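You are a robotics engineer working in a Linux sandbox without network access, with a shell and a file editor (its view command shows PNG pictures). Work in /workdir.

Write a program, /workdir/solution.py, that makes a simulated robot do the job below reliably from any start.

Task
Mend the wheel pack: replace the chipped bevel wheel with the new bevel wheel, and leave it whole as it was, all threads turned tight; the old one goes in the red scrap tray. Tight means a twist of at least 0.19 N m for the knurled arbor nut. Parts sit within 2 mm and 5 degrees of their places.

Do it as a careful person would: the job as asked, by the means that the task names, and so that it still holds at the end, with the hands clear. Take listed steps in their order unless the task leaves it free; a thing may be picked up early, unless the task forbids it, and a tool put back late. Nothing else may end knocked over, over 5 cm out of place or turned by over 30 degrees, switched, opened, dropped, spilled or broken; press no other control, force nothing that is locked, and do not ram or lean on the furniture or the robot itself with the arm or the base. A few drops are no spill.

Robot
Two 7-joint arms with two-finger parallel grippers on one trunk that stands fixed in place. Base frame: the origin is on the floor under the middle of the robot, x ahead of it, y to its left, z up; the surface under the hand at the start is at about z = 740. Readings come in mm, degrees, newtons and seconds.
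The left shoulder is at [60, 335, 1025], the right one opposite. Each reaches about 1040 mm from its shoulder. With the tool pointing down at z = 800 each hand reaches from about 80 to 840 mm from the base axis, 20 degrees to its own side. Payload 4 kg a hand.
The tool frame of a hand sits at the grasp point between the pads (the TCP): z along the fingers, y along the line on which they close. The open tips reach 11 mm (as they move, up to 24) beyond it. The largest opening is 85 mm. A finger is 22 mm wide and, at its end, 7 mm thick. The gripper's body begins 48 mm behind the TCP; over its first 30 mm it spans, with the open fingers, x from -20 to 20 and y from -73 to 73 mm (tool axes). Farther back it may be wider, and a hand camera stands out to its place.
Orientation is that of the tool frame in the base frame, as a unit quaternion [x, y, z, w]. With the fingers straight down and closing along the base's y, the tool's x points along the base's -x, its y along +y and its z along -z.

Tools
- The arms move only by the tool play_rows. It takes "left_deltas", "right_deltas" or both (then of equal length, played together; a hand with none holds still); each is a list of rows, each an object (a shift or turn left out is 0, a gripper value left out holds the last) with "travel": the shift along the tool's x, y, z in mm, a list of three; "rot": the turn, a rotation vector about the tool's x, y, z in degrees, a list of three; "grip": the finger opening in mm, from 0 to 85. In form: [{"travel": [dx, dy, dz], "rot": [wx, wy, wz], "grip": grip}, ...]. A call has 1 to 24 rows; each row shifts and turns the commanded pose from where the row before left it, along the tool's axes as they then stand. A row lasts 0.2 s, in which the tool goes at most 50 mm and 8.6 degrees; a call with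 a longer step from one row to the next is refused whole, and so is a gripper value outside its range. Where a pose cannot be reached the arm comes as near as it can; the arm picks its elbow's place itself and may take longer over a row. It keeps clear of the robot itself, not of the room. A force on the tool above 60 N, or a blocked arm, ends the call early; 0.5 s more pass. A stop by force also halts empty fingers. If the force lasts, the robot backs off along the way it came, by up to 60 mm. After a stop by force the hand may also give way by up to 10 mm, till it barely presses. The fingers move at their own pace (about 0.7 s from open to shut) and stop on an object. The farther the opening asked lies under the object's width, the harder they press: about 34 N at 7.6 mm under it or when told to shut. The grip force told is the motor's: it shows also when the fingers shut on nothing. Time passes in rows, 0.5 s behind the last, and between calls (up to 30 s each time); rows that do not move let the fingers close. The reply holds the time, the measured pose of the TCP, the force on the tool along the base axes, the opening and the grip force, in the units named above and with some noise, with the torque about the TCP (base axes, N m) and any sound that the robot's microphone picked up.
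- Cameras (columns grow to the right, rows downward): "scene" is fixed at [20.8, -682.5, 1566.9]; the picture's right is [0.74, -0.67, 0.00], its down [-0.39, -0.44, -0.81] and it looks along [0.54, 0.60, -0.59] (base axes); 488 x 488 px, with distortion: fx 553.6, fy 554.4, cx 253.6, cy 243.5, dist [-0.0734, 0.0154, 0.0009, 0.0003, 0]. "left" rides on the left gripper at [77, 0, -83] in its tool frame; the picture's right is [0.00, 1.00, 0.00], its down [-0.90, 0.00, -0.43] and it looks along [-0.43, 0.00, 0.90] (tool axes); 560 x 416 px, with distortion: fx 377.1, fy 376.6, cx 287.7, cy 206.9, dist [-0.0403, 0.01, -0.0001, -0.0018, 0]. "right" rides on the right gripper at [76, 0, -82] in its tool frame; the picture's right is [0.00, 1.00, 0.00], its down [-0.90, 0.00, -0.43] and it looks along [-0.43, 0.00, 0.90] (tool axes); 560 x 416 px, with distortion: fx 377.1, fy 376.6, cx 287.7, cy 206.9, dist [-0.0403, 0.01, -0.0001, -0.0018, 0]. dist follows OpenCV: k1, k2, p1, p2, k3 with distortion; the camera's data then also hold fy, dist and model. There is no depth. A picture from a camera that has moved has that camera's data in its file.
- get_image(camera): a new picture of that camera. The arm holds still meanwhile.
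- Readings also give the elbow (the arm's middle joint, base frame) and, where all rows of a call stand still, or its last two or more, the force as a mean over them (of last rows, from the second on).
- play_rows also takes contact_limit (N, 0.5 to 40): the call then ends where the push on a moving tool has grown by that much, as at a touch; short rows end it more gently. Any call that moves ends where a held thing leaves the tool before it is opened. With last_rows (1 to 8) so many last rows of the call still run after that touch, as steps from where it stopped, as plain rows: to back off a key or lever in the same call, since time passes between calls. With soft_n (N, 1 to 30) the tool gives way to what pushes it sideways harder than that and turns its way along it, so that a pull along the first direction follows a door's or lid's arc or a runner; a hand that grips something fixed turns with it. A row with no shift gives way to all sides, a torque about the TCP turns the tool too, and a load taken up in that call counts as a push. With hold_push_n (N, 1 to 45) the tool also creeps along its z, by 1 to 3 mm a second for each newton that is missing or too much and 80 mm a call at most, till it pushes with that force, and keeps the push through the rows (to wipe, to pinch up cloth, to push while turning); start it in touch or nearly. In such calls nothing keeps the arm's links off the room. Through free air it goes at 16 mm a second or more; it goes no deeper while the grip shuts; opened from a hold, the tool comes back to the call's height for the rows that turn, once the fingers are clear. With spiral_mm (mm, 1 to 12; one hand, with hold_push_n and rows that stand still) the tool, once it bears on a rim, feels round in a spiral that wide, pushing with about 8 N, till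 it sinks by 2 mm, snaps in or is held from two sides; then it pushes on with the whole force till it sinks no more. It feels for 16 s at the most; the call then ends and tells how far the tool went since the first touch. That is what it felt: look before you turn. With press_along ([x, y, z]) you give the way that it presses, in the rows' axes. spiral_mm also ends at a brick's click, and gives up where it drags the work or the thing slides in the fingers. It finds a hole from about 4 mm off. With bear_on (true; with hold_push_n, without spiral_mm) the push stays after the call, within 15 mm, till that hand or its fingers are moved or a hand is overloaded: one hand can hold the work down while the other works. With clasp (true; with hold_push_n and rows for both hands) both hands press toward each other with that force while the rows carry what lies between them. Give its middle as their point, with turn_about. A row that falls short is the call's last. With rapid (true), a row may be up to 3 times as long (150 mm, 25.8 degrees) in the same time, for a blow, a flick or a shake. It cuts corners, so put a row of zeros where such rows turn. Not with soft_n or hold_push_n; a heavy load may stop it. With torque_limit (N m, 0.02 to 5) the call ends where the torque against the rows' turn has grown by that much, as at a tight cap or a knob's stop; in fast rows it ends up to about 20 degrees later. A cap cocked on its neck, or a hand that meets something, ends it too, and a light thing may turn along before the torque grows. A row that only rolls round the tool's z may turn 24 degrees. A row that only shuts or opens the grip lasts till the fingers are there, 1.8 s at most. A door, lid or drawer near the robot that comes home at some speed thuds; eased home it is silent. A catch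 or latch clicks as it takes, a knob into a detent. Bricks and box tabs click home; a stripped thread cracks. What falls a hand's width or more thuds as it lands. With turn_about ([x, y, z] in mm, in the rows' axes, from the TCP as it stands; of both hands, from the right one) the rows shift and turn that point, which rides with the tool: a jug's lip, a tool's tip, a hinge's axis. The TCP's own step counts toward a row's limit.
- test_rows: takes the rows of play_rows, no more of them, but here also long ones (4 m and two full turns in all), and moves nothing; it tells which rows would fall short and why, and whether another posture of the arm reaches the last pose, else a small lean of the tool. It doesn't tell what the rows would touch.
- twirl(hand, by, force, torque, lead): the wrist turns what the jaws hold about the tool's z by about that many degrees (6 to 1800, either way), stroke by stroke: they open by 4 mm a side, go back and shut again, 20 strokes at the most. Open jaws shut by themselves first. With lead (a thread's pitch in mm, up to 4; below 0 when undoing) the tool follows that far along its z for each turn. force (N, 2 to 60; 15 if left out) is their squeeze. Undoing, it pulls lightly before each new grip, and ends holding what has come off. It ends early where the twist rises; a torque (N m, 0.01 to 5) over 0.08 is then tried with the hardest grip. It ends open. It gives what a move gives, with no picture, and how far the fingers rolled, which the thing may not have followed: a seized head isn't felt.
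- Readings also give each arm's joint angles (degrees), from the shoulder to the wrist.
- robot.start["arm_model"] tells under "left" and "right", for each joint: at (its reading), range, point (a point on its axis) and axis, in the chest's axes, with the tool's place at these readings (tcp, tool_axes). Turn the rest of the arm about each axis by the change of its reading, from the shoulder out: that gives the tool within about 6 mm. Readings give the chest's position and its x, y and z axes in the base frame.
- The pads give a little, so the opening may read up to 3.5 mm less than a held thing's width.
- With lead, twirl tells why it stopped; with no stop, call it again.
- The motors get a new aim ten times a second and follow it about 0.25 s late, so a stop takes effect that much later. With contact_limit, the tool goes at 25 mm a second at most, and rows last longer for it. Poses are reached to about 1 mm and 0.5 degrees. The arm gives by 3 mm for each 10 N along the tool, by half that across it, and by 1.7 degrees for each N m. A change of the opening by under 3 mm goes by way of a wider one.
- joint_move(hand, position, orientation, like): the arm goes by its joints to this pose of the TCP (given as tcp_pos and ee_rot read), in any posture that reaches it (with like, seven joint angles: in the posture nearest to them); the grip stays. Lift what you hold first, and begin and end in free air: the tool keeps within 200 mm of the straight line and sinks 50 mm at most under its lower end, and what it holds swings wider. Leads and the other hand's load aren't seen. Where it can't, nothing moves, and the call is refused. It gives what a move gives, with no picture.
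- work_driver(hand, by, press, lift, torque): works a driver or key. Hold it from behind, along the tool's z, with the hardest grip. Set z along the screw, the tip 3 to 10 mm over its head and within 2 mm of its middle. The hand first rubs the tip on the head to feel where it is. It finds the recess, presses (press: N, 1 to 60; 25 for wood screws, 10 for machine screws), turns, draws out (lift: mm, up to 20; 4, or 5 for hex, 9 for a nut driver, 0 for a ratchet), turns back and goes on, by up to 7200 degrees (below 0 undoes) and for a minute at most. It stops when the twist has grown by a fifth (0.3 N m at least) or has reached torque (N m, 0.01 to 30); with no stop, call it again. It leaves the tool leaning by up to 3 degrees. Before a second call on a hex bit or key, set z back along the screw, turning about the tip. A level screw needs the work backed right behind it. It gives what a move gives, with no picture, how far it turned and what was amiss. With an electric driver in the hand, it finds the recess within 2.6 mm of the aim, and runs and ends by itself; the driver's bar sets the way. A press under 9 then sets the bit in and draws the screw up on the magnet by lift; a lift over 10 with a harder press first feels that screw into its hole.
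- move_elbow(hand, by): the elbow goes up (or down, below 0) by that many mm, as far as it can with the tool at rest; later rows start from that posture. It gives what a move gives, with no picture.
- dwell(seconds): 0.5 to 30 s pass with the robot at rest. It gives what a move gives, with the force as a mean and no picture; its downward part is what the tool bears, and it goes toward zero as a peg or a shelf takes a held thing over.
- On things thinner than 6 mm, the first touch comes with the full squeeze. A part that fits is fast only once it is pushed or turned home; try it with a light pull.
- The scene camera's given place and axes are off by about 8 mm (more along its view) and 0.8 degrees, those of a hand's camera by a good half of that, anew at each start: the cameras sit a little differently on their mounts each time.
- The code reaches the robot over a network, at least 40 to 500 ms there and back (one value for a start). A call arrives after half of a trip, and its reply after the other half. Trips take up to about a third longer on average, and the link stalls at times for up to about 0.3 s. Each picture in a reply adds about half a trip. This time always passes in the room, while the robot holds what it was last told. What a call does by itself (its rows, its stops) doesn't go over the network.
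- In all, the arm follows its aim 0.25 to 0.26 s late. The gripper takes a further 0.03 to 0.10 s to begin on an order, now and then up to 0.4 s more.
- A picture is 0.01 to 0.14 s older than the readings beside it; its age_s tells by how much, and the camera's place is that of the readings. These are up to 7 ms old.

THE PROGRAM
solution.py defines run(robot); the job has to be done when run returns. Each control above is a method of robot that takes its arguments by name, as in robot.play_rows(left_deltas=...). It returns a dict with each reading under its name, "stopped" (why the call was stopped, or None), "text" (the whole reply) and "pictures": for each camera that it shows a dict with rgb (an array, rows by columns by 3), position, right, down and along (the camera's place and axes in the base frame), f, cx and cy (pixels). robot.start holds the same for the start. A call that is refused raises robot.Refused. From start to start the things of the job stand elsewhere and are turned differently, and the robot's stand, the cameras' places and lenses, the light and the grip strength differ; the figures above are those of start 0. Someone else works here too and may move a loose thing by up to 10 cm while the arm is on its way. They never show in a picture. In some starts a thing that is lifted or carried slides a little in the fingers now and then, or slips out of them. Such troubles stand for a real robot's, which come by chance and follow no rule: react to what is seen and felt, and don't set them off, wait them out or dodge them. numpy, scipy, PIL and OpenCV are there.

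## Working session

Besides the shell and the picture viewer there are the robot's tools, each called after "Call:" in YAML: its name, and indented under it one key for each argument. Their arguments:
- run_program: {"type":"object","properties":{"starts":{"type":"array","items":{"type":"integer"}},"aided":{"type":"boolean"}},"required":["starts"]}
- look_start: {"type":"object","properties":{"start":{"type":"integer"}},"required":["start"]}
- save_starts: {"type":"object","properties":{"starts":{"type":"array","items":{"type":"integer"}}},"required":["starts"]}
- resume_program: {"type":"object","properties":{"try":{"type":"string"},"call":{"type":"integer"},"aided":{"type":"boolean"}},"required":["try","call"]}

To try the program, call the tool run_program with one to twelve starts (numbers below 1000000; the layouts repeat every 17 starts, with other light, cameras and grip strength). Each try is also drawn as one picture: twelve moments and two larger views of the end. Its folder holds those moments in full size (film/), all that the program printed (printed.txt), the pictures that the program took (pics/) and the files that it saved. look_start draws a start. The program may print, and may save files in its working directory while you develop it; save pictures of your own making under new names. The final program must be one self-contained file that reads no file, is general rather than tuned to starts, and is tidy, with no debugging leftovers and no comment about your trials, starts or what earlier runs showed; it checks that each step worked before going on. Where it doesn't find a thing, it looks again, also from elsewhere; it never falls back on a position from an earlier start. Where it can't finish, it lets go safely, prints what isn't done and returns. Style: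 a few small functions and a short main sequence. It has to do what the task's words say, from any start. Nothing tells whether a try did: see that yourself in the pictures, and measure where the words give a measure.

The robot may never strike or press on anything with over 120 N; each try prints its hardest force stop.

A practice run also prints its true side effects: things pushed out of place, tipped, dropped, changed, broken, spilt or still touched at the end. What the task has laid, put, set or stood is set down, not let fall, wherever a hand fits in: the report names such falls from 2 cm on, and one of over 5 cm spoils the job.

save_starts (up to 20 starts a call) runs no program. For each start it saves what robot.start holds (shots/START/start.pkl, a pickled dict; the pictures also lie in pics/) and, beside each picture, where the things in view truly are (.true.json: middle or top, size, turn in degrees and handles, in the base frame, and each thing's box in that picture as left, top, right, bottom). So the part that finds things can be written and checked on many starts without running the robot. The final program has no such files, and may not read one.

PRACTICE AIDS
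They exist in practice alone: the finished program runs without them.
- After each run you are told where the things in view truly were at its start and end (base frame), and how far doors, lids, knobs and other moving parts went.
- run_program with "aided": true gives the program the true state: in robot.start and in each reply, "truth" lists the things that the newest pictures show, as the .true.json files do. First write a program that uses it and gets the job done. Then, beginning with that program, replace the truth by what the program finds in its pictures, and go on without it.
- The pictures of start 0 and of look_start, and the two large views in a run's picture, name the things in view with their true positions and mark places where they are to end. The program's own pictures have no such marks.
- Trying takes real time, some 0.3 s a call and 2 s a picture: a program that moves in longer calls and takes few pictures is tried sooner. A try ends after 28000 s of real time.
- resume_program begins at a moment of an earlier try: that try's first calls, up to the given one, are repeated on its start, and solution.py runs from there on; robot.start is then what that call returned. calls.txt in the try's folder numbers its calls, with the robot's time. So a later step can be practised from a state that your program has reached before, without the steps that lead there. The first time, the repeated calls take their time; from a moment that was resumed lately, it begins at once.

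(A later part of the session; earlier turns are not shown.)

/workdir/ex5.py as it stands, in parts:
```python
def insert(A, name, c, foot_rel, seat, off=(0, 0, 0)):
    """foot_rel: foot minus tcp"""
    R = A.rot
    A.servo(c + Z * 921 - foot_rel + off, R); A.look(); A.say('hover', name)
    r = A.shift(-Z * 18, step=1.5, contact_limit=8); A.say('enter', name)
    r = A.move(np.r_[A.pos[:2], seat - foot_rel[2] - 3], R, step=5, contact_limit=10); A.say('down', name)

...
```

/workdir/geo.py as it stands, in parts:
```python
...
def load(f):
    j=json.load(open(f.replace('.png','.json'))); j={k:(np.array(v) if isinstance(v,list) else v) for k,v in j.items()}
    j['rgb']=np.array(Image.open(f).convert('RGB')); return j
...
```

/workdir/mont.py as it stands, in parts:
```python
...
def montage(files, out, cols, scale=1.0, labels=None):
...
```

Call:
run_program:
  starts: [1,2,4,7,11,12,13,16]
  aided: true

```text
start 1: the program ran to its end; ended at 479 s after 242 calls; force stops 0; side effects: none; picture: runs/012_start1/film.png
truly, at the start (base frame, mm): flute wheel middle [555.0, 78.0, 804.0], turned -90.0 degrees; bevel wheel middle [478.0, 210.0, 750.0], turned -74.0 degrees; middle spacer middle [555.0, 78.0, 854.0], turned -90.0 degrees; cup wheel middle [555.0, 78.0, 876.0], turned -90.0 degrees; long spacer middle [555.0, 78.0, 886.0], turned -90.0 degrees; knurled arbor nut middle [555.0, 78.0, 911.0], turned -90.0 degrees; chipped bevel wheel middle [555.0, 78.0, 836.0], turned -90.0 degrees; red scrap tray inside top [543.0, -259.0, 744.0], turned 76.0 degrees; red scrap tray middle [543.0, -259.0, 754.0], turned -104.0 degrees
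truly, at the end (base frame, mm): flute wheel middle [555.0, 78.0, 804.0], turned -90.0 degrees; bevel wheel middle [555.0, 78.0, 836.0], turned -3.0 degrees; cup wheel middle [555.0, 78.0, 876.0], turned -103.0 degrees; long spacer middle [555.0, 78.0, 886.0], turned -89.0 degrees; knurled arbor nut middle [555.0, 78.0, 911.0], turned -54.0 degrees; chipped bevel wheel middle [543.0, -258.0, 754.0], turned -161.0 degrees; red scrap tray inside top [543.0, -259.0, 744.0], turned 76.0 degrees; red scrap tray middle [543.0, -259.0, 754.0], turned -104.0 degrees; leaflet middle [888.0, 8.0, 873.0], turned -90.0 degrees

start 2: the program ran to its end; ended at 422 s after 262 calls; force stops 0; side effects: none; picture: runs/012_start2/film.png
truly, at the start (base frame, mm): flute wheel middle [555.0, 78.0, 804.0], turned -90.0 degrees; bevel wheel middle [632.0, 208.0, 750.0], turned -174.0 degrees; middle spacer middle [555.0, 78.0, 854.0], turned -90.0 degrees; cup wheel middle [555.0, 78.0, 876.0], turned -90.0 degrees; long spacer middle [555.0, 78.0, 886.0], turned -90.0 degrees; knurled arbor nut middle [555.0, 78.0, 911.0], turned -90.0 degrees; chipped bevel wheel middle [555.0, 78.0, 836.0], turned -90.0 degrees; red scrap tray inside top [485.0, -112.0, 744.0], turned 99.0 degrees; red scrap tray middle [485.0, -112.0, 754.0], turned -81.0 degrees
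truly, at the end (base frame, mm): flute wheel middle [555.0, 78.0, 804.0], turned -90.0 degrees; bevel wheel middle [555.0, 78.0, 836.0], turned -99.0 degrees; cup wheel middle [555.0, 78.0, 876.0], turned -89.0 degrees; long spacer middle [555.0, 78.0, 886.0], turned -91.0 degrees; knurled arbor nut middle [555.0, 78.0, 911.0], turned -85.0 degrees; chipped bevel wheel middle [484.0, -112.0, 754.0], turned -142.0 degrees; red scrap tray inside top [485.0, -112.0, 744.0], turned 99.0 degrees; red scrap tray middle [485.0, -112.0, 754.0], turned -81.0 degrees; leaflet middle [844.0, 43.0, 873.0], turned -92.0 degrees

start 4: the program ran to its end; ended at 455 s after 256 calls; force stops 0; side effects: none; picture: runs/012_start4/film.png
truly, at the start (base frame, mm): flute wheel middle [655.0, -22.0, 804.0], turned -90.0 degrees; bevel wheel middle [487.0, 76.0, 750.0], turned -118.0 degrees; middle spacer middle [655.0, -22.0, 854.0], turned -90.0 degrees; cup wheel middle [655.0, -22.0, 876.0], turned -90.0 degrees; long spacer middle [655.0, -22.0, 886.0], turned -90.0 degrees; knurled arbor nut middle [655.0, -22.0, 911.0], turned -90.0 degrees; chipped bevel wheel middle [655.0, -22.0, 836.0], turned -90.0 degrees; red scrap tray inside top [632.0, -359.0, 744.0], turned 103.0 degrees; red scrap tray middle [632.0, -359.0, 754.0], turned -77.0 degrees
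truly, at the end (base frame, mm): flute wheel middle [655.0, -22.0, 804.0], turned -90.0 degrees; bevel wheel middle [655.0, -22.0, 836.0], turned -84.0 degrees; cup wheel middle [655.0, -22.0, 876.0], turned -91.0 degrees; long spacer middle [655.0, -22.0, 886.0], turned -90.0 degrees; knurled arbor nut middle [655.0, -22.0, 911.0], turned -102.0 degrees; chipped bevel wheel middle [632.0, -359.0, 754.0], turned -121.0 degrees; red scrap tray inside top [632.0, -359.0, 744.0], turned 103.0 degrees; leaflet middle [928.0, 39.0, 873.0], turned -104.0 degrees; red scrap tray middle [632.0, -359.0, 754.0], turned -77.0 degrees

start 7: the program ran to its end; ended at 29 s after 23 calls; force stops 0; side effects: none; picture: runs/012_start7/film.png
truly, at the start (base frame, mm): flute wheel middle [655.0, 78.0, 804.0], turned -90.0 degrees; bevel wheel middle [602.0, 222.0, 750.0], turned 88.0 degrees; middle spacer middle [655.0, 78.0, 854.0], turned -90.0 degrees; cup wheel middle [655.0, 78.0, 876.0], turned -90.0 degrees; long spacer middle [655.0, 78.0, 886.0], turned -90.0 degrees; knurled arbor nut middle [655.0, 78.0, 911.0], turned -90.0 degrees; chipped bevel wheel middle [655.0, 78.0, 836.0], turned -90.0 degrees; red scrap tray inside top [587.0, -251.0, 744.0], turned 54.0 degrees; red scrap tray middle [587.0, -251.0, 754.0], turned -126.0 degrees
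truly, at the end (base frame, mm): flute wheel middle [655.0, 78.0, 804.0], turned -90.0 degrees; bevel wheel middle [602.0, 222.0, 750.0], turned 88.0 degrees; cup wheel middle [655.0, 78.0, 876.0], turned -90.0 degrees; long spacer middle [655.0, 78.0, 886.0], turned -90.0 degrees; knurled arbor nut middle [655.0, 78.0, 911.0], turned -90.0 degrees; chipped bevel wheel middle [655.0, 78.0, 836.0], turned -90.0 degrees; red scrap tray inside top [587.0, -251.0, 744.0], turned 54.0 degrees; leaflet middle [951.0, 135.0, 873.0], turned -96.0 degrees; red scrap tray middle [587.0, -251.0, 754.0], turned -126.0 degrees

start 11: the program ran to its end; ended at 448 s after 263 calls; force stops 0; side effects: none; picture: runs/012_start11/film.png
truly, at the start (base frame, mm): flute wheel middle [555.0, -22.0, 804.0], turned -90.0 degrees; bevel wheel middle [700.0, 219.0, 750.0], turned -153.0 degrees; middle spacer middle [555.0, -22.0, 854.0], turned -90.0 degrees; cup wheel middle [555.0, -22.0, 876.0], turned -90.0 degrees; long spacer middle [555.0, -22.0, 886.0], turned -90.0 degrees; knurled arbor nut middle [555.0, -22.0, 911.0], turned -90.0 degrees; chipped bevel wheel middle [555.0, -22.0, 836.0], turned -90.0 degrees; red scrap tray inside top [510.0, -252.0, 744.0], turned 61.0 degrees; red scrap tray middle [510.0, -252.0, 754.0], turned -119.0 degrees
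truly, at the end (base frame, mm): flute wheel middle [555.0, -22.0, 804.0], turned -90.0 degrees; bevel wheel middle [555.0, -22.0, 836.0], turned -178.0 degrees; middle spacer middle [555.0, -22.0, 854.0], turned -95.0 degrees; cup wheel middle [555.0, -22.0, 876.0], turned -90.0 degrees; long spacer middle [555.0, -22.0, 886.0], turned -71.0 degrees; knurled arbor nut middle [555.0, -22.0, 911.0], turned -97.0 degrees; chipped bevel wheel middle [511.0, -253.0, 754.0], turned -161.0 degrees; red scrap tray inside top [510.0, -252.0, 744.0], turned 61.0 degrees; leaflet middle [788.0, -131.0, 873.0], turned -79.0 degrees; red scrap tray middle [510.0, -252.0, 754.0], turned -119.0 degrees

start 12: the program ran to its end; ended at 425 s after 272 calls; force stops 0; side effects: none; picture: runs/012_start12/film.png
truly, at the start (base frame, mm): flute wheel middle [655.0, -22.0, 804.0], turned -90.0 degrees; bevel wheel middle [541.0, 70.0, 750.0], turned 171.0 degrees; middle spacer middle [655.0, -22.0, 854.0], turned -90.0 degrees; cup wheel middle [655.0, -22.0, 876.0], turned -90.0 degrees; long spacer middle [655.0, -22.0, 886.0], turned -90.0 degrees; knurled arbor nut middle [655.0, -22.0, 911.0], turned -90.0 degrees; chipped bevel wheel middle [655.0, -22.0, 836.0], turned -90.0 degrees; red scrap tray inside top [748.0, -277.0, 744.0], turned 76.0 degrees
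truly, at the end (base frame, mm): flute wheel middle [655.0, -22.0, 804.0], turned -90.0 degrees; bevel wheel middle [655.0, -22.0, 836.0], turned 178.0 degrees; middle spacer middle [655.0, -22.0, 854.0], turned -86.0 degrees; cup wheel middle [655.0, -21.0, 876.0], turned -90.0 degrees; long spacer middle [655.0, -22.0, 886.0], turned -84.0 degrees; knurled arbor nut middle [655.0, -22.0, 911.0], turned -81.0 degrees; chipped bevel wheel middle [747.0, -277.0, 754.0], turned -113.0 degrees; red scrap tray inside top [748.0, -277.0, 744.0], turned 76.0 degrees; leaflet middle [903.0, 56.0, 873.0], turned -99.0 degrees; red scrap tray middle [748.0, -277.0, 754.0], turned -104.0 degrees

start 13: the program ran to its end; ended at 244 s after 127 calls; force stops 0; side effects: none; picture: runs/012_start13/film.png
truly, at the start (base frame, mm): flute wheel middle [555.0, 28.0, 804.0], turned -90.0 degrees; bevel wheel middle [511.0, 180.0, 750.0], turned -106.0 degrees; middle spacer middle [555.0, 28.0, 854.0], turned -90.0 degrees; cup wheel middle [555.0, 28.0, 876.0], turned -90.0 degrees; long spacer middle [555.0, 28.0, 886.0], turned -90.0 degrees; knurled arbor nut middle [555.0, 28.0, 911.0], turned -90.0 degrees; chipped bevel wheel middle [555.0, 28.0, 836.0], turned -90.0 degrees; red scrap tray inside top [477.0, -182.0, 744.0], turned 103.0 degrees; red scrap tray middle [477.0, -182.0, 754.0], turned -77.0 degrees
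truly, at the end (base frame, mm): flute wheel middle [555.0, 28.0, 804.0], turned -90.0 degrees; short spacer middle [555.0, 28.0, 820.0], turned -90.0 degrees; bevel wheel middle [514.0, 179.0, 750.0], turned -103.0 degrees; middle spacer middle [545.0, 309.0, 748.0], turned -21.0 degrees; cup wheel middle [375.0, 198.0, 754.0], turned -92.0 degrees; long spacer middle [356.0, -33.0, 756.0], turned -109.0 degrees; knurled arbor nut middle [375.0, 77.0, 748.0], turned 166.0 degrees; chipped bevel wheel middle [478.0, -182.0, 754.0], turned -157.0 degrees; red scrap tray inside top [477.0, -182.0, 744.0], turned 103.0 degrees; leaflet middle [812.0, 134.0, 873.0], turned -91.0 degrees; red scrap tray middle [477.0, -182.0, 754.0], turned -77.0 degrees

start 16: the program ran to its end; ended at 443 s after 266 calls; force stops 0; side effects: none; picture: runs/012_start16/film.png
truly, at the start (base frame, mm): flute wheel middle [605.0, 28.0, 804.0], turned -90.0 degrees; bevel wheel middle [653.0, 252.0, 750.0], turned -13.0 degrees; middle spacer middle [605.0, 28.0, 854.0], turned -90.0 degrees; cup wheel middle [605.0, 28.0, 876.0], turned -90.0 degrees; long spacer middle [605.0, 28.0, 886.0], turned -90.0 degrees; knurled arbor nut middle [605.0, 28.0, 911.0], turned -90.0 degrees; chipped bevel wheel middle [605.0, 28.0, 836.0], turned -90.0 degrees; red scrap tray inside top [574.0, -176.0, 744.0], turned 65.0 degrees
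truly, at the end (base frame, mm): flute wheel middle [605.0, 28.0, 804.0], turned -90.0 degrees; bevel wheel middle [605.0, 28.0, 836.0], turned 55.0 degrees; cup wheel middle [605.0, 28.0, 876.0], turned -89.0 degrees; long spacer middle [605.0, 28.0, 886.0], turned -90.0 degrees; knurled arbor nut middle [605.0, 28.0, 911.0], turned -68.0 degrees; chipped bevel wheel middle [573.0, -176.0, 754.0], turned -107.0 degrees; red scrap tray inside top [574.0, -176.0, 744.0], turned 65.0 degrees; leaflet middle [856.0, 119.0, 873.0], turned -98.0 degrees; red scrap tray middle [574.0, -176.0, 754.0], turned -115.0 degrees
```

```bash
cd /workdir; for d in runs/012_*; do echo $d; grep -E "^(!!|LOST|MOVED)" $d/printed.txt | sed 's/  */ /g' | cut -c1-260; done
```

```text
runs/012_start1
!! l 473.6 [555.1 77.5 932. ] h-69 t-0.1 F [-0.4 -0.1 0. ] Tz -0.25 41.6 27.6 ['stopped in row 11 (left hand): the torque grew by the amount asked; the commanded pose is now the measured one'] 
runs/012_start11
!! r 169.4 [401.5 166.1 957.8] h55 t0.2 F [-0.3 0.6 -0.5] Tz -0.03 34.0 33.8 ['right hand out of reach, approached as far as the arm can: row 9 (row 9: the arm would meet the other arm; sho'] 
!! r 170.3 [401.6 166. 957. ] h55 t0.2 F [-0.4 -0.1 0.5] Tz -0.01 34.0 34.0 ['right hand out of reach, approached as far as the arm can: row 1 (row 1: the arm would meet the other arm; sho'] 
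!! r 173.1 [400.8 167.5 951.2] h56 t-0.1 F [-0.1 0.3 -0.6] Tz -0.01 34.0 34.2 ['right hand out of reach, approached as far as the arm can: row 3 (row 3: the arm would meet the other arm; sho'] 
!! r 174.0 [400.8 167.5 951.5] h56 t0.0 F [ 0.3 0.2 -0.6] Tz 0.00 34.0 33.7 ['right hand out of reach, approached as far as the arm can: row 1 (row 1: the arm would meet the other arm; sho'] 
!! r 175.3 [400.8 167.5 951.4] h56 t-0.1 F [ 0. 0.5 -0.3] Tz -0.02 34.0 33.8 ['right hand out of reach, approached as far as the arm can: row 3 (row 3: the arm would meet the other arm; sho'] 
!! r 176.8 [400.8 167.5 951.4] h56 t0.0 F [ 0.8 -0.5 0.4] Tz 0.02 52.0 0.1 ['heard: thud'] 
!! r 435.1 [554.4 -21.9 932.9] h-9 t0.4 F [0.4 1.9 0.7] Tz -0.22 41.6 33.5 ['stopped in row 11 (right hand): the torque grew by the amount asked; the commanded pose is now the measured on'] 
runs/012_start12
!! r 417.9 [654.8 -21.9 929.2] h-14 t0.1 F [0.4 0. 0.4] Tz -0.27 42.9 39.8 ['stopped in row 11 (right hand): the torque grew by the amount asked; the commanded pose is now the measured on'] 
runs/012_start13
!! l 239.3 [516. 185. 928.2] h-130 t34.9 F [-0.4 -0.7 2.1] Tz 0.03 30.8 0.0 ['stopped in row 7 (left hand): the held thing left the tool; the commanded pose is now the measured one'] 
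LOST l 239.3 [516. 185. 928.2] h-130 t34.9 F [-0.4 -0.7 2.1] Tz 0.03 30.8 0.0 ['stopped in row 7 (left hand): the held thing left the tool; the commanded pose is now the measured one'] | bevel w [514.0, 179.0, 750.0] y-103.0 t0 rel [-97.1 -0.4 149.5]
LOST2 l 242.6 [515.6 185.5 924.9] h-130 t35.0 F [-1.1 0.1 -0.2] Tz 0.02 30.8 0.1 | bevel w [514.0, 179.0, 750.0] y-103.0 t0 rel [-95.3 -1.6 146.8]
runs/012_start16
!! l 429.9 [605. 28.1 926.2] h-70 t-0.2 F [-0.9 0. -0.6] Tz -0.22 41.9 27.2 ['stopped in row 11 (left hand): the torque grew by the amount asked; the commanded pose is now the measured one'] 
runs/012_start2
MOVED bevel wheel [632. 208. 740.] [588. 236. 740.]
MOVED bevel wheel [588. 236. 740.] [576. 244. 740.]
!! l 418.9 [554.8 78.3 930.1] h-69 t0.2 F [ 1. -0.1 0.4] Tz -0.22 41.4 28.8 ['stopped in row 11 (left hand): the torque grew by the amount asked; the commanded pose is now the measured one'] 
runs/012_start4
!! r 445.4 [655. -21.6 933.2] h-18 t0.4 F [-1.1 0.9 1.6] Tz -0.33 41.5 40.2 ['stopped in row 11 (right hand): the torque grew by the amount asked; the commanded pose is now the measured on'] 
runs/012_start7
!! l 14.2 [646.7 83.3 969.6] h-74 t6.4 F [ 0.3 0.7 -0.1] Tz 0.02 61.1 0.1 ['left hand out of reach, approached as far as the arm can: row 8 (row 8: joint 1 at its end (1 is at the should'] 
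!! l 15.2 [647.1 83.5 967.7] h-75 t6.1 F [-0.3 0.3 -0.1] Tz -0.03 61.1 0.0 ['left hand out of reach, approached as far as the arm can: row 1 (row 1: joint 1 at its end (1 is at the should'] 
!! l 16.1 [647.1 83.4 967.7] h-76 t6.1 F [0.1 0.1 0.2] Tz 0.02 61.1 0.1 ['left hand out of reach, approached as far as the arm can: row 1 (row 1: joint 1 at its end (1 is at the should'] 
!! l 16.9 [647.5 84.2 966.3] h-76 t6.1 F [0. 0.1 0.2] Tz 0.00 61.1 0.0 ['left hand out of reach, approached as far as the arm can: row 1 (row 1: joint 1 at its end (1 is at the should'] 
!! l 17.8 [648.2 85. 965.5] h-76 t6.1 F [0.7 0. 0.7] Tz 0.03 61.1 0.1 ['left hand out of reach, approached as far as the arm can: row 1 (row 1: joint 1 at its end (1 is at the should'] 
!! l 18.6 [648.2 84.9 965.6] h-76 t6.1 F [-0.2 0.8 -0.5] Tz 0.01 61.1 0.1 ['left hand out of reach, approached as far as the arm can: row 1 (row 1: joint 1 at its end (1 is at the should'] 
LOST l 25.6 [648.6 88.8 987. ] h56 t-3.5 F [0. 0.7 0.7] Tz -0.03 28.3 0.0 | knurled [655.0, 78.0, 911.0] y-90.0 t0 rel [-0.7 4.3 76.9]
LOST2 l 28.5 [648.6 88.9 987.1] h56 t-3.5 F [0.1 0. 0.1] Tz 0.00 28.3 0.0 | knurled [655.0, 78.0, 911.0] y-90.0 t0 rel [-0.8 4.3 77. ]
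```

```bash
cd /workdir; python3 -c "
import pickle
for s in range(17):
    d=pickle.load(open(f'shots/{s}/start.pkl','rb')); print(s,d['left_joint angles'],d['right_joint angles'], d['left_ee_rot'], d['chest position'])
"; grep -E "^(survey|home)" runs/012_start7/printed.txt | cut -c1-200;  grep -E "^(grip|lift|carried|put)" runs/012_start13/printed.txt | sed -E 's/ F .*Tz//; s/  */ /g; s/\[ ?-?[0-9]+ .*\] \[[0-9., -]*\]//' | cut -c1-200
```

```text
0 [-1.6, 8.8, -24.8, 75.4, 3.7, 96.5, 157.5] [31.4, 3.2, -0.3, 78.7, 0.0, 98.1, 148.3] [0.0, 1.0, 0.0, 0.0] [0.2, -0.1, 1024.6]
1 [-17.6, 17.9, -55.4, 82.2, 14.7, 87.5, 142.9] [-11.7, 15.9, -45.9, 83.1, 11.4, 85.7, 146.1] [0.0, 1.0, 0.0, 0.0] [-0.1, 0.0, 1024.8]
2 [32.6, 2.7, 1.4, 77.8, -0.1, 99.5, 148.8] [13.8, 19.4, -23.1, 73.6, 7.5, 88.4, 144.1] [0.0, 1.0, 0.0, 0.0] [-0.0, 0.3, 1024.7]
3 [-44.7, 20.8, -68.1, 82.9, 19.3, 89.0, 157.7] [31.2, 6.4, -4.1, 79.6, 0.5, 94.0, 144.8] [0.0, 1.0, 0.0, 0.0] [0.0, -0.0, 1024.7]
4 [11.7, 19.2, -25.7, 70.8, 8.2, 91.8, 144.0] [-44.6, 30.8, -82.7, 82.9, 30.6, 92.3, 144.5] [0.0, 1.0, 0.0, 0.0] [-0.1, -0.0, 1024.6]
5 [9.0, 18.8, -28.6, 70.7, 8.9, 92.7, 144.1] [-37.9, 25.7, -85.3, 86.2, 25.7, 91.3, 133.8] [0.0, 1.0, 0.0, 0.0] [0.0, 0.1, 1024.7]
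6 [1.4, 6.5, -17.8, 78.8, 2.0, 95.0, 161.0] [13.5, 2.3, -18.1, 81.3, 0.7, 96.4, 148.5] [0.0, 1.0, 0.0, 0.0] [-0.1, 0.0, 1024.7]
7 [129.2, -24.1, 81.6, 80.5, 24.4, 102.0, 137.0] [6.3, 19.0, -31.9, 74.3, 9.9, 89.3, 143.2] [0.0, 1.0, 0.0, 0.001] [-0.1, -0.1, 1024.9]
8 [2.8, 2.5, -9.8, 77.2, 0.4, 100.3, 167.5] [21.6, 21.7, -16.8, 66.0, 6.1, 93.1, 143.1] [0.0, 1.0, 0.0, 0.0] [-0.1, 0.0, 1024.7]
9 [128.7, -30.0, 71.5, 79.8, 29.9, 107.9, 130.3] [12.5, 21.7, -27.4, 76.6, 9.9, 84.0, 140.8] [0.0, 1.0, 0.0, 0.001] [-0.0, 0.1, 1024.5]
10 [-41.2, 18.2, -77.6, 86.9, 17.8, 89.1, 143.9] [-0.8, 17.9, -38.7, 74.0, 11.1, 91.7, 143.8] [-0.001, 1.0, 0.0, 0.0] [0.1, -0.2, 1024.7]
11 [0.5, 17.0, -35.4, 75.9, 9.7, 90.1, 145.3] [-31.4, 23.0, -76.5, 83.1, 22.3, 91.2, 136.5] [0.0, 1.0, 0.0, 0.0] [-0.2, -0.0, 1024.8]
12 [-9.5, 14.9, -43.1, 78.0, 10.1, 90.9, 147.6] [-43.0, 13.7, -74.3, 79.5, 13.2, 96.5, 150.7] [0.0, 1.0, 0.0, 0.0] [-0.1, 0.1, 1024.7]
13 [-9.7, 13.7, -40.4, 84.1, 8.9, 85.5, 149.4] [7.5, 17.7, -28.7, 71.8, 8.4, 92.5, 145.3] [0.0, 1.0, 0.0, 0.0] [0.0, 0.0, 1024.6]
14 [-12.7, 12.7, -43.2, 76.0, 8.7, 94.7, 150.9] [-22.9, 14.7, -56.9, 77.7, 12.3, 94.0, 147.8] [0.0, 1.0, 0.0, 0.0] [-0.2, -0.1, 1025.0]
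15 [-14.4, 11.2, -41.5, 85.1, 7.4, 86.4, 153.0] [3.8, 17.7, -32.7, 75.4, 9.5, 89.5, 144.7] [0.0, 1.0, 0.0, 0.0] [-0.0, 0.0, 1024.8]
16 [2.9, 9.9, -21.4, 75.9, 3.6, 94.9, 156.3] [34.5, 8.7, -2.6, 79.2, 0.4, 92.2, 142.9] [0.0, 1.0, 0.0, 0.0] [-0.2, 0.0, 1024.8]
survey r 2.7 [ 499.8 -230.  1080.5] h103 t25.0 F [-0.8 -0.9  0.2] Tz 0.02 85.2 0.0 [-14  24 -17  77 -18  86 104] [219.6, -378.1, 1413.6]  
home r 5.5 [ 399.8 -302.4 1050.4] h90 t0.2 F [-0.4 -0.6 -0.1] Tz -0.01 85.2 0.2 [ -8   6 -14 100   1  74  84] [97.1, -340.9, 1445.4]  
survey l 8.1 [ 499.8  230.  1079.9] h-103 t25.3 F [0.8 0.5 1.3] Tz -0.03 85.2 0.0 [137 -34 114  79   6  84  84] [240.4, 476.1, 1376.2]  
lift l 105.8 [553.9 28.3 958.2] h34 t0.3 0.01 42.7 32.5 | knurled [555.0, 29.0, 940.0] y-81.0 t0 rel [ 1.2 -0. 18.2]
carried l 112.3 [375.7 78.8 774.6] h-79 t0.0 0.02 42.7 32.6 | knurled [376.0, 79.0, 757.0] y166.0 t0 rel [-0.1 -0.2 17.6]
put l 114.8 [375. 77.1 765.9] h-79 t0.1 0.03 42.7 33.2  ['limit'] | knurled [375.0, 77.0, 748.0] y166.0 t0 rel [ 0.1 0.1 17.9]
grip l 129.2 [554.8 28.7 915.8] h-32 t-0.4 -0.01 32.1 32.5  | long sp [555.0, 28.0, 886.0] y-90.0 t0 rel [ 0.8 0.4 29.8]
lift l 132.1 [554.1 28.6 976. ] h-32 t-0.4 -0.01 32.1 32.8 | long sp [555.0, 28.0, 946.0] y-90.0 t0 rel [ 1.3 -0. 30. ]
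carried l 136.9 [354.9 -32.2 794.1] h-51 t0.0 -0.01 32.1 32.3 | long sp [355.0, -32.0, 764.0] y-109.0 t0 rel [-0.1 -0.3 30.1]
put l 139.2 [355.1 -32.5 785.7] h-51 t0.0 -0.02 32.1 33.5  ['limit'] | long sp [356.0, -33.0, 756.0] y-109.0 t0 rel [ 0.9 -0.4 29.7]
grip l 150.4 [555.1 28.4 893.9] h-32 t0.3 0.00 74.6 32.8  | cup whe [555.0, 28.0, 876.0] y-90.0 t0 rel [ 0. 0.5 17.9]
lift l 153.6 [554.8 28.5 964.9] h-32 t0.3 0.00 74.6 32.9 | cup whe [555.0, 28.0, 946.0] y-90.0 t0 rel [ 0.3 0.4 18.9]
carried l 159.0 [374.3 197.4 781.7] h-34 t-0.4 0.03 74.6 33.1 | cup whe [375.0, 198.0, 764.0] y-92.0 t0 rel [ 0.4 -1. 17.7]
put l 161.5 [374.8 198.1 771.9] h-34 t-0.3 0.01 74.6 33.2  ['limit'] | cup whe [375.0, 198.0, 754.0] y-92.0 t0 rel [ 0.3 -0.1 17.9]
grip l 173.6 [554.8 27.6 873.4] h-32 t-0.1 0.01 34.2 33.2  | middle [555.0, 28.0, 854.0] y-90.0 t0 rel [-0. -0.5 19.4]
lift l 177.2 [554.6 27.7 956.4] h-32 t-0.1 0.00 34.2 32.9 | middle [555.0, 28.0, 937.0] y-90.0 t0 rel [ 0.2 -0.5 19.4]
carried l 182.8 [543.9 308.9 776.5] h37 t-0.0 -0.01 34.2 33.1 | middle [544.0, 309.0, 757.0] y-21.0 t0 rel [ 0.1 -0. 19.5]
put l 185.2 [545.4 309.1 767.5] h37 t0.0 0.02 34.2 33.4  ['limit'] | middle [545.0, 309.0, 748.0] y-21.0 t0 rel [-0.4 -0.1 19.5]
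grip r 204.5 [549.2 23.6 859.4] h36 t35.0 -0.01 45.3 32.5  | chipped [555.0, 28.0, 836.0] y-90.0 t0 rel [-7.5 -0.1 23.3]
lift r 208.6 [548.7 24.1 964.7] h36 t34.9 0.01 45.3 32.7 | chipped [555.0, 28.0, 942.0] y-90.0 t0 rel [-6.9 0.6 22.8]
carried r 214.3 [ 470.8 -179.6 787.2] h-30 t35.2 0.04 45.3 32.7 | chipped [477.0, -183.0, 764.0] y-157.0 t0 rel [-7.6 -0.1 23. ]
put r 217.0 [ 471.6 -178.1 777.4] h-30 t35.3 -0.01 45.3 32.9  ['limit'] | chipped [478.0, -182.0, 754.0] y-157.0 t0 rel [-7.4 0.2 23.4]
grip l 236.6 [515.6 185.9 773.9] h-130 t35.1 0.01 45.2 32.3  | bevel w [511.0, 180.0, 750.0] y-106.0 t0 rel [-7.6 -0.1 23.8]
```

```bash
cd /workdir; cat > data.py <<'E'
import pickle, glob, numpy as np
from scipy.spatial.transform import Rotation as Rot
def logs(pat='runs/01[12]_*'):
    for d in sorted(glob.glob(pat)):
        try: yield d, pickle.load(open(d+'/log.pkl','rb'))
        except FileNotFoundError: pass
def tr(e):
    t=e.get('truth') or []
    if isinstance(t,dict): t=t['things']
    return {o['name']:o for o in t}
E
python3 - <<'E'
from data import *
np.set_printoptions(suppress=True, precision=1)
for d,L in logs():
    base={}
    for e in L:
        w=e['tag'].split(' ',1)
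        if len(w)<2 or w[0] not in('gripped','lifted','held','hover'): continue
        n='knurled arbor nut' if w[1]=='nut' else w[1]
        o=tr(e).get(n)
        if not o: continue
        rel=Rot.from_quat(e['quat']).inv().apply(np.array(o['centre'])-e['pos'])
        if w[0]=='gripped' or n not in base: base[n]=rel
        if np.linalg.norm(rel-base[n])>1.6 or o['tilt']>1: print(d,e['tag'],base[n],rel,o['tilt'])
E
python3 - <<'E'
import sys; sys.path.insert(0,'/workdir')
from data import *; from mont import montage
L=dict(logs('runs/012_start13'))['runs/012_start13']
sel=L[-12:]
montage([e['pic']['rgb'] for e in sel],'view/a.png',4,0.75,[e['tag'] for e in sel])
E
```

```text
runs/011_start0 held cup wheel [ 1.1 -0.1 18.8] [ 0.3 -0.3 18.3] 2
runs/012_start1 lifted middle spacer [-0.4  0.3 18.1] [-0.2 -0.  27.2] 2
runs/012_start1 held middle spacer [-0.4  0.3 18.1] [-1.1 -1.1 27.2] 1
```

View /workdir/view/a.png

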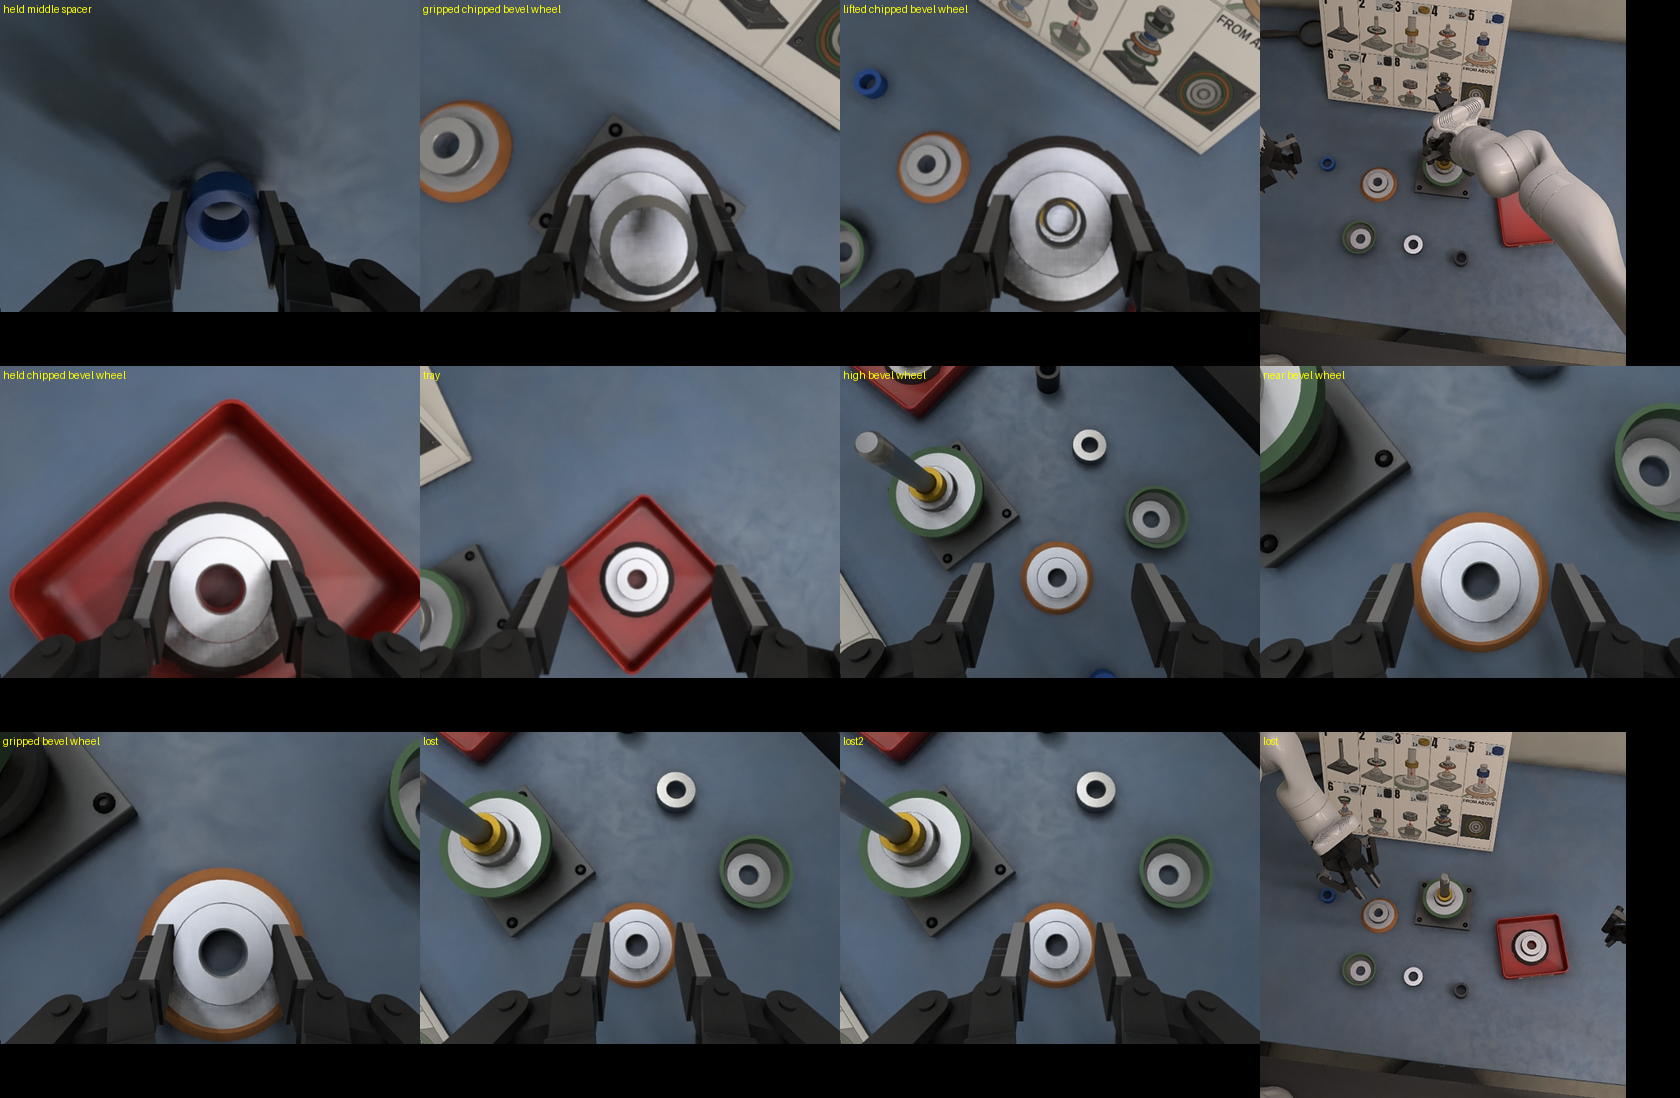

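```bash
cd /workdir; cat > vis0.py <<'E'
import numpy as np, cv2
from scipy.spatial.transform import Rotation as Rot
UP=np.array([0,0,1.])
class View:
    def __init__(self, pic, fix=np.zeros(6)):
        axes = np.array([pic['right'], pic['down'], pic['along']], float)
        self.place = np.array(pic['position'], float) + fix[:3] @ axes
        self.axes = Rot.from_rotvec(fix[3:], degrees=True).as_matrix().T @ axes
        self.pic = pic
        self.log = np.log(cv2.GaussianBlur(pic['rgb'].astype(np.float32), (0, 0), 0.7) + 8)
    def project(self, P):
        q = (P - self.place) @ self.axes.T
        x, y = q[..., 0] / q[..., 2], q[..., 1] / q[..., 2]
        k1, k2, p1, p2, k3 = self.pic['dist']
        r = x * x + y * y; k = 1 + r * (k1 + r * (k2 + r * k3))
        u = (x * k + 2 * p1 * x * y + p2 * (r + 2 * x * x)) * self.pic['f'] + self.pic['cx']
        v = (y * k + p1 * (r + 2 * y * y) + 2 * p2 * x * y) * self.pic['fy'] + self.pic['cy']
        return u.astype(np.float32), v.astype(np.float32)
    def sample(self, P, img=None):
        u, v = self.project(P)
        return cv2.remap(self.log if img is None else img, u, v, cv2.INTER_LINEAR, borderMode=cv2.BORDER_REPLICATE)
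def ring(r, z, n=48):
    a = (np.arange(n) + .5) * 2 * np.pi / n
    return np.c_[r * np.cos(a), r * np.sin(a), np.full(n, z)]
def edge_score(view, centres, circles, d, sat=0.4):
    P = np.vstack([ring(r + d, z) for r, z in circles]); Q = np.vstack([ring(r - d, z) for r, z in circles])
    g = np.linalg.norm(view.sample(centres[:, None] + P) - view.sample(centres[:, None] + Q), axis=2)
    return (g / (g + sat)).mean(1)
def fit(view, c, circles, span=8, depth=True):
    c = np.array(c, float); step = span / 6
    while True:
        ray = (c - view.place) / abs((c - view.place)[2])
        px = np.linalg.norm(c - view.place) / view.pic['f']
        k = np.arange(-6, 7) if step == span / 6 else np.arange(-3, 4)
        G = np.array(np.meshgrid(k, k, k if depth else [0])).reshape(3, -1).T * step
        C = c + G[:, :1] * [1, 0, 0] + G[:, 1:2] * [0, 1, 0] + G[:, 2:] * ray * 2
        s = edge_score(view, C, circles, max(step * .8, px * .8)); c = C[s.argmax()]
        if step < px / 5: return c, s.max()
        step /= 2.2
E
python3 - <<'E'
from data import *; from vis0 import *; from mont import montage
import time
np.set_printoptions(suppress=True, precision=2)
# radial profiles of overhead views: pack top and new wheel
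L=dict(logs('runs/012_start13'))['runs/012_start13']
ims=[]
for tag,c0,circ in (('top',[555,28,890],[(37.5,0)]),('near bevel wheel',[511,180,740],[(44,0.5)])):
    e=[e for e in L if e['tag']==tag][0]; v=View(e['pic']); t=time.time()
    c,s=fit(v,c0,circ); print(c,s,time.time()-t,v.place)
    g=np.arange(-50,50,0.125); X,Y=np.meshgrid(g,g)
    im=v.sample(c+np.stack([X,Y,0*X],-1),e['pic']['rgb']).copy()
    for r in range(0,50,5): cv2.line(im,(400+r*8,395),(400+r*8,405),(255,0,0),1)
    ims.append(im)
montage(ims,'view/a.png',2)
E
```

```text
[551.38  28.37 874.96] 0.34694424 0.14966797828674316 [ 555.6   27.7 1082.4]
[508.98 182.32 735.76] 0.46946397 0.034008026123046875 [506.2 174.7 920. ]
```

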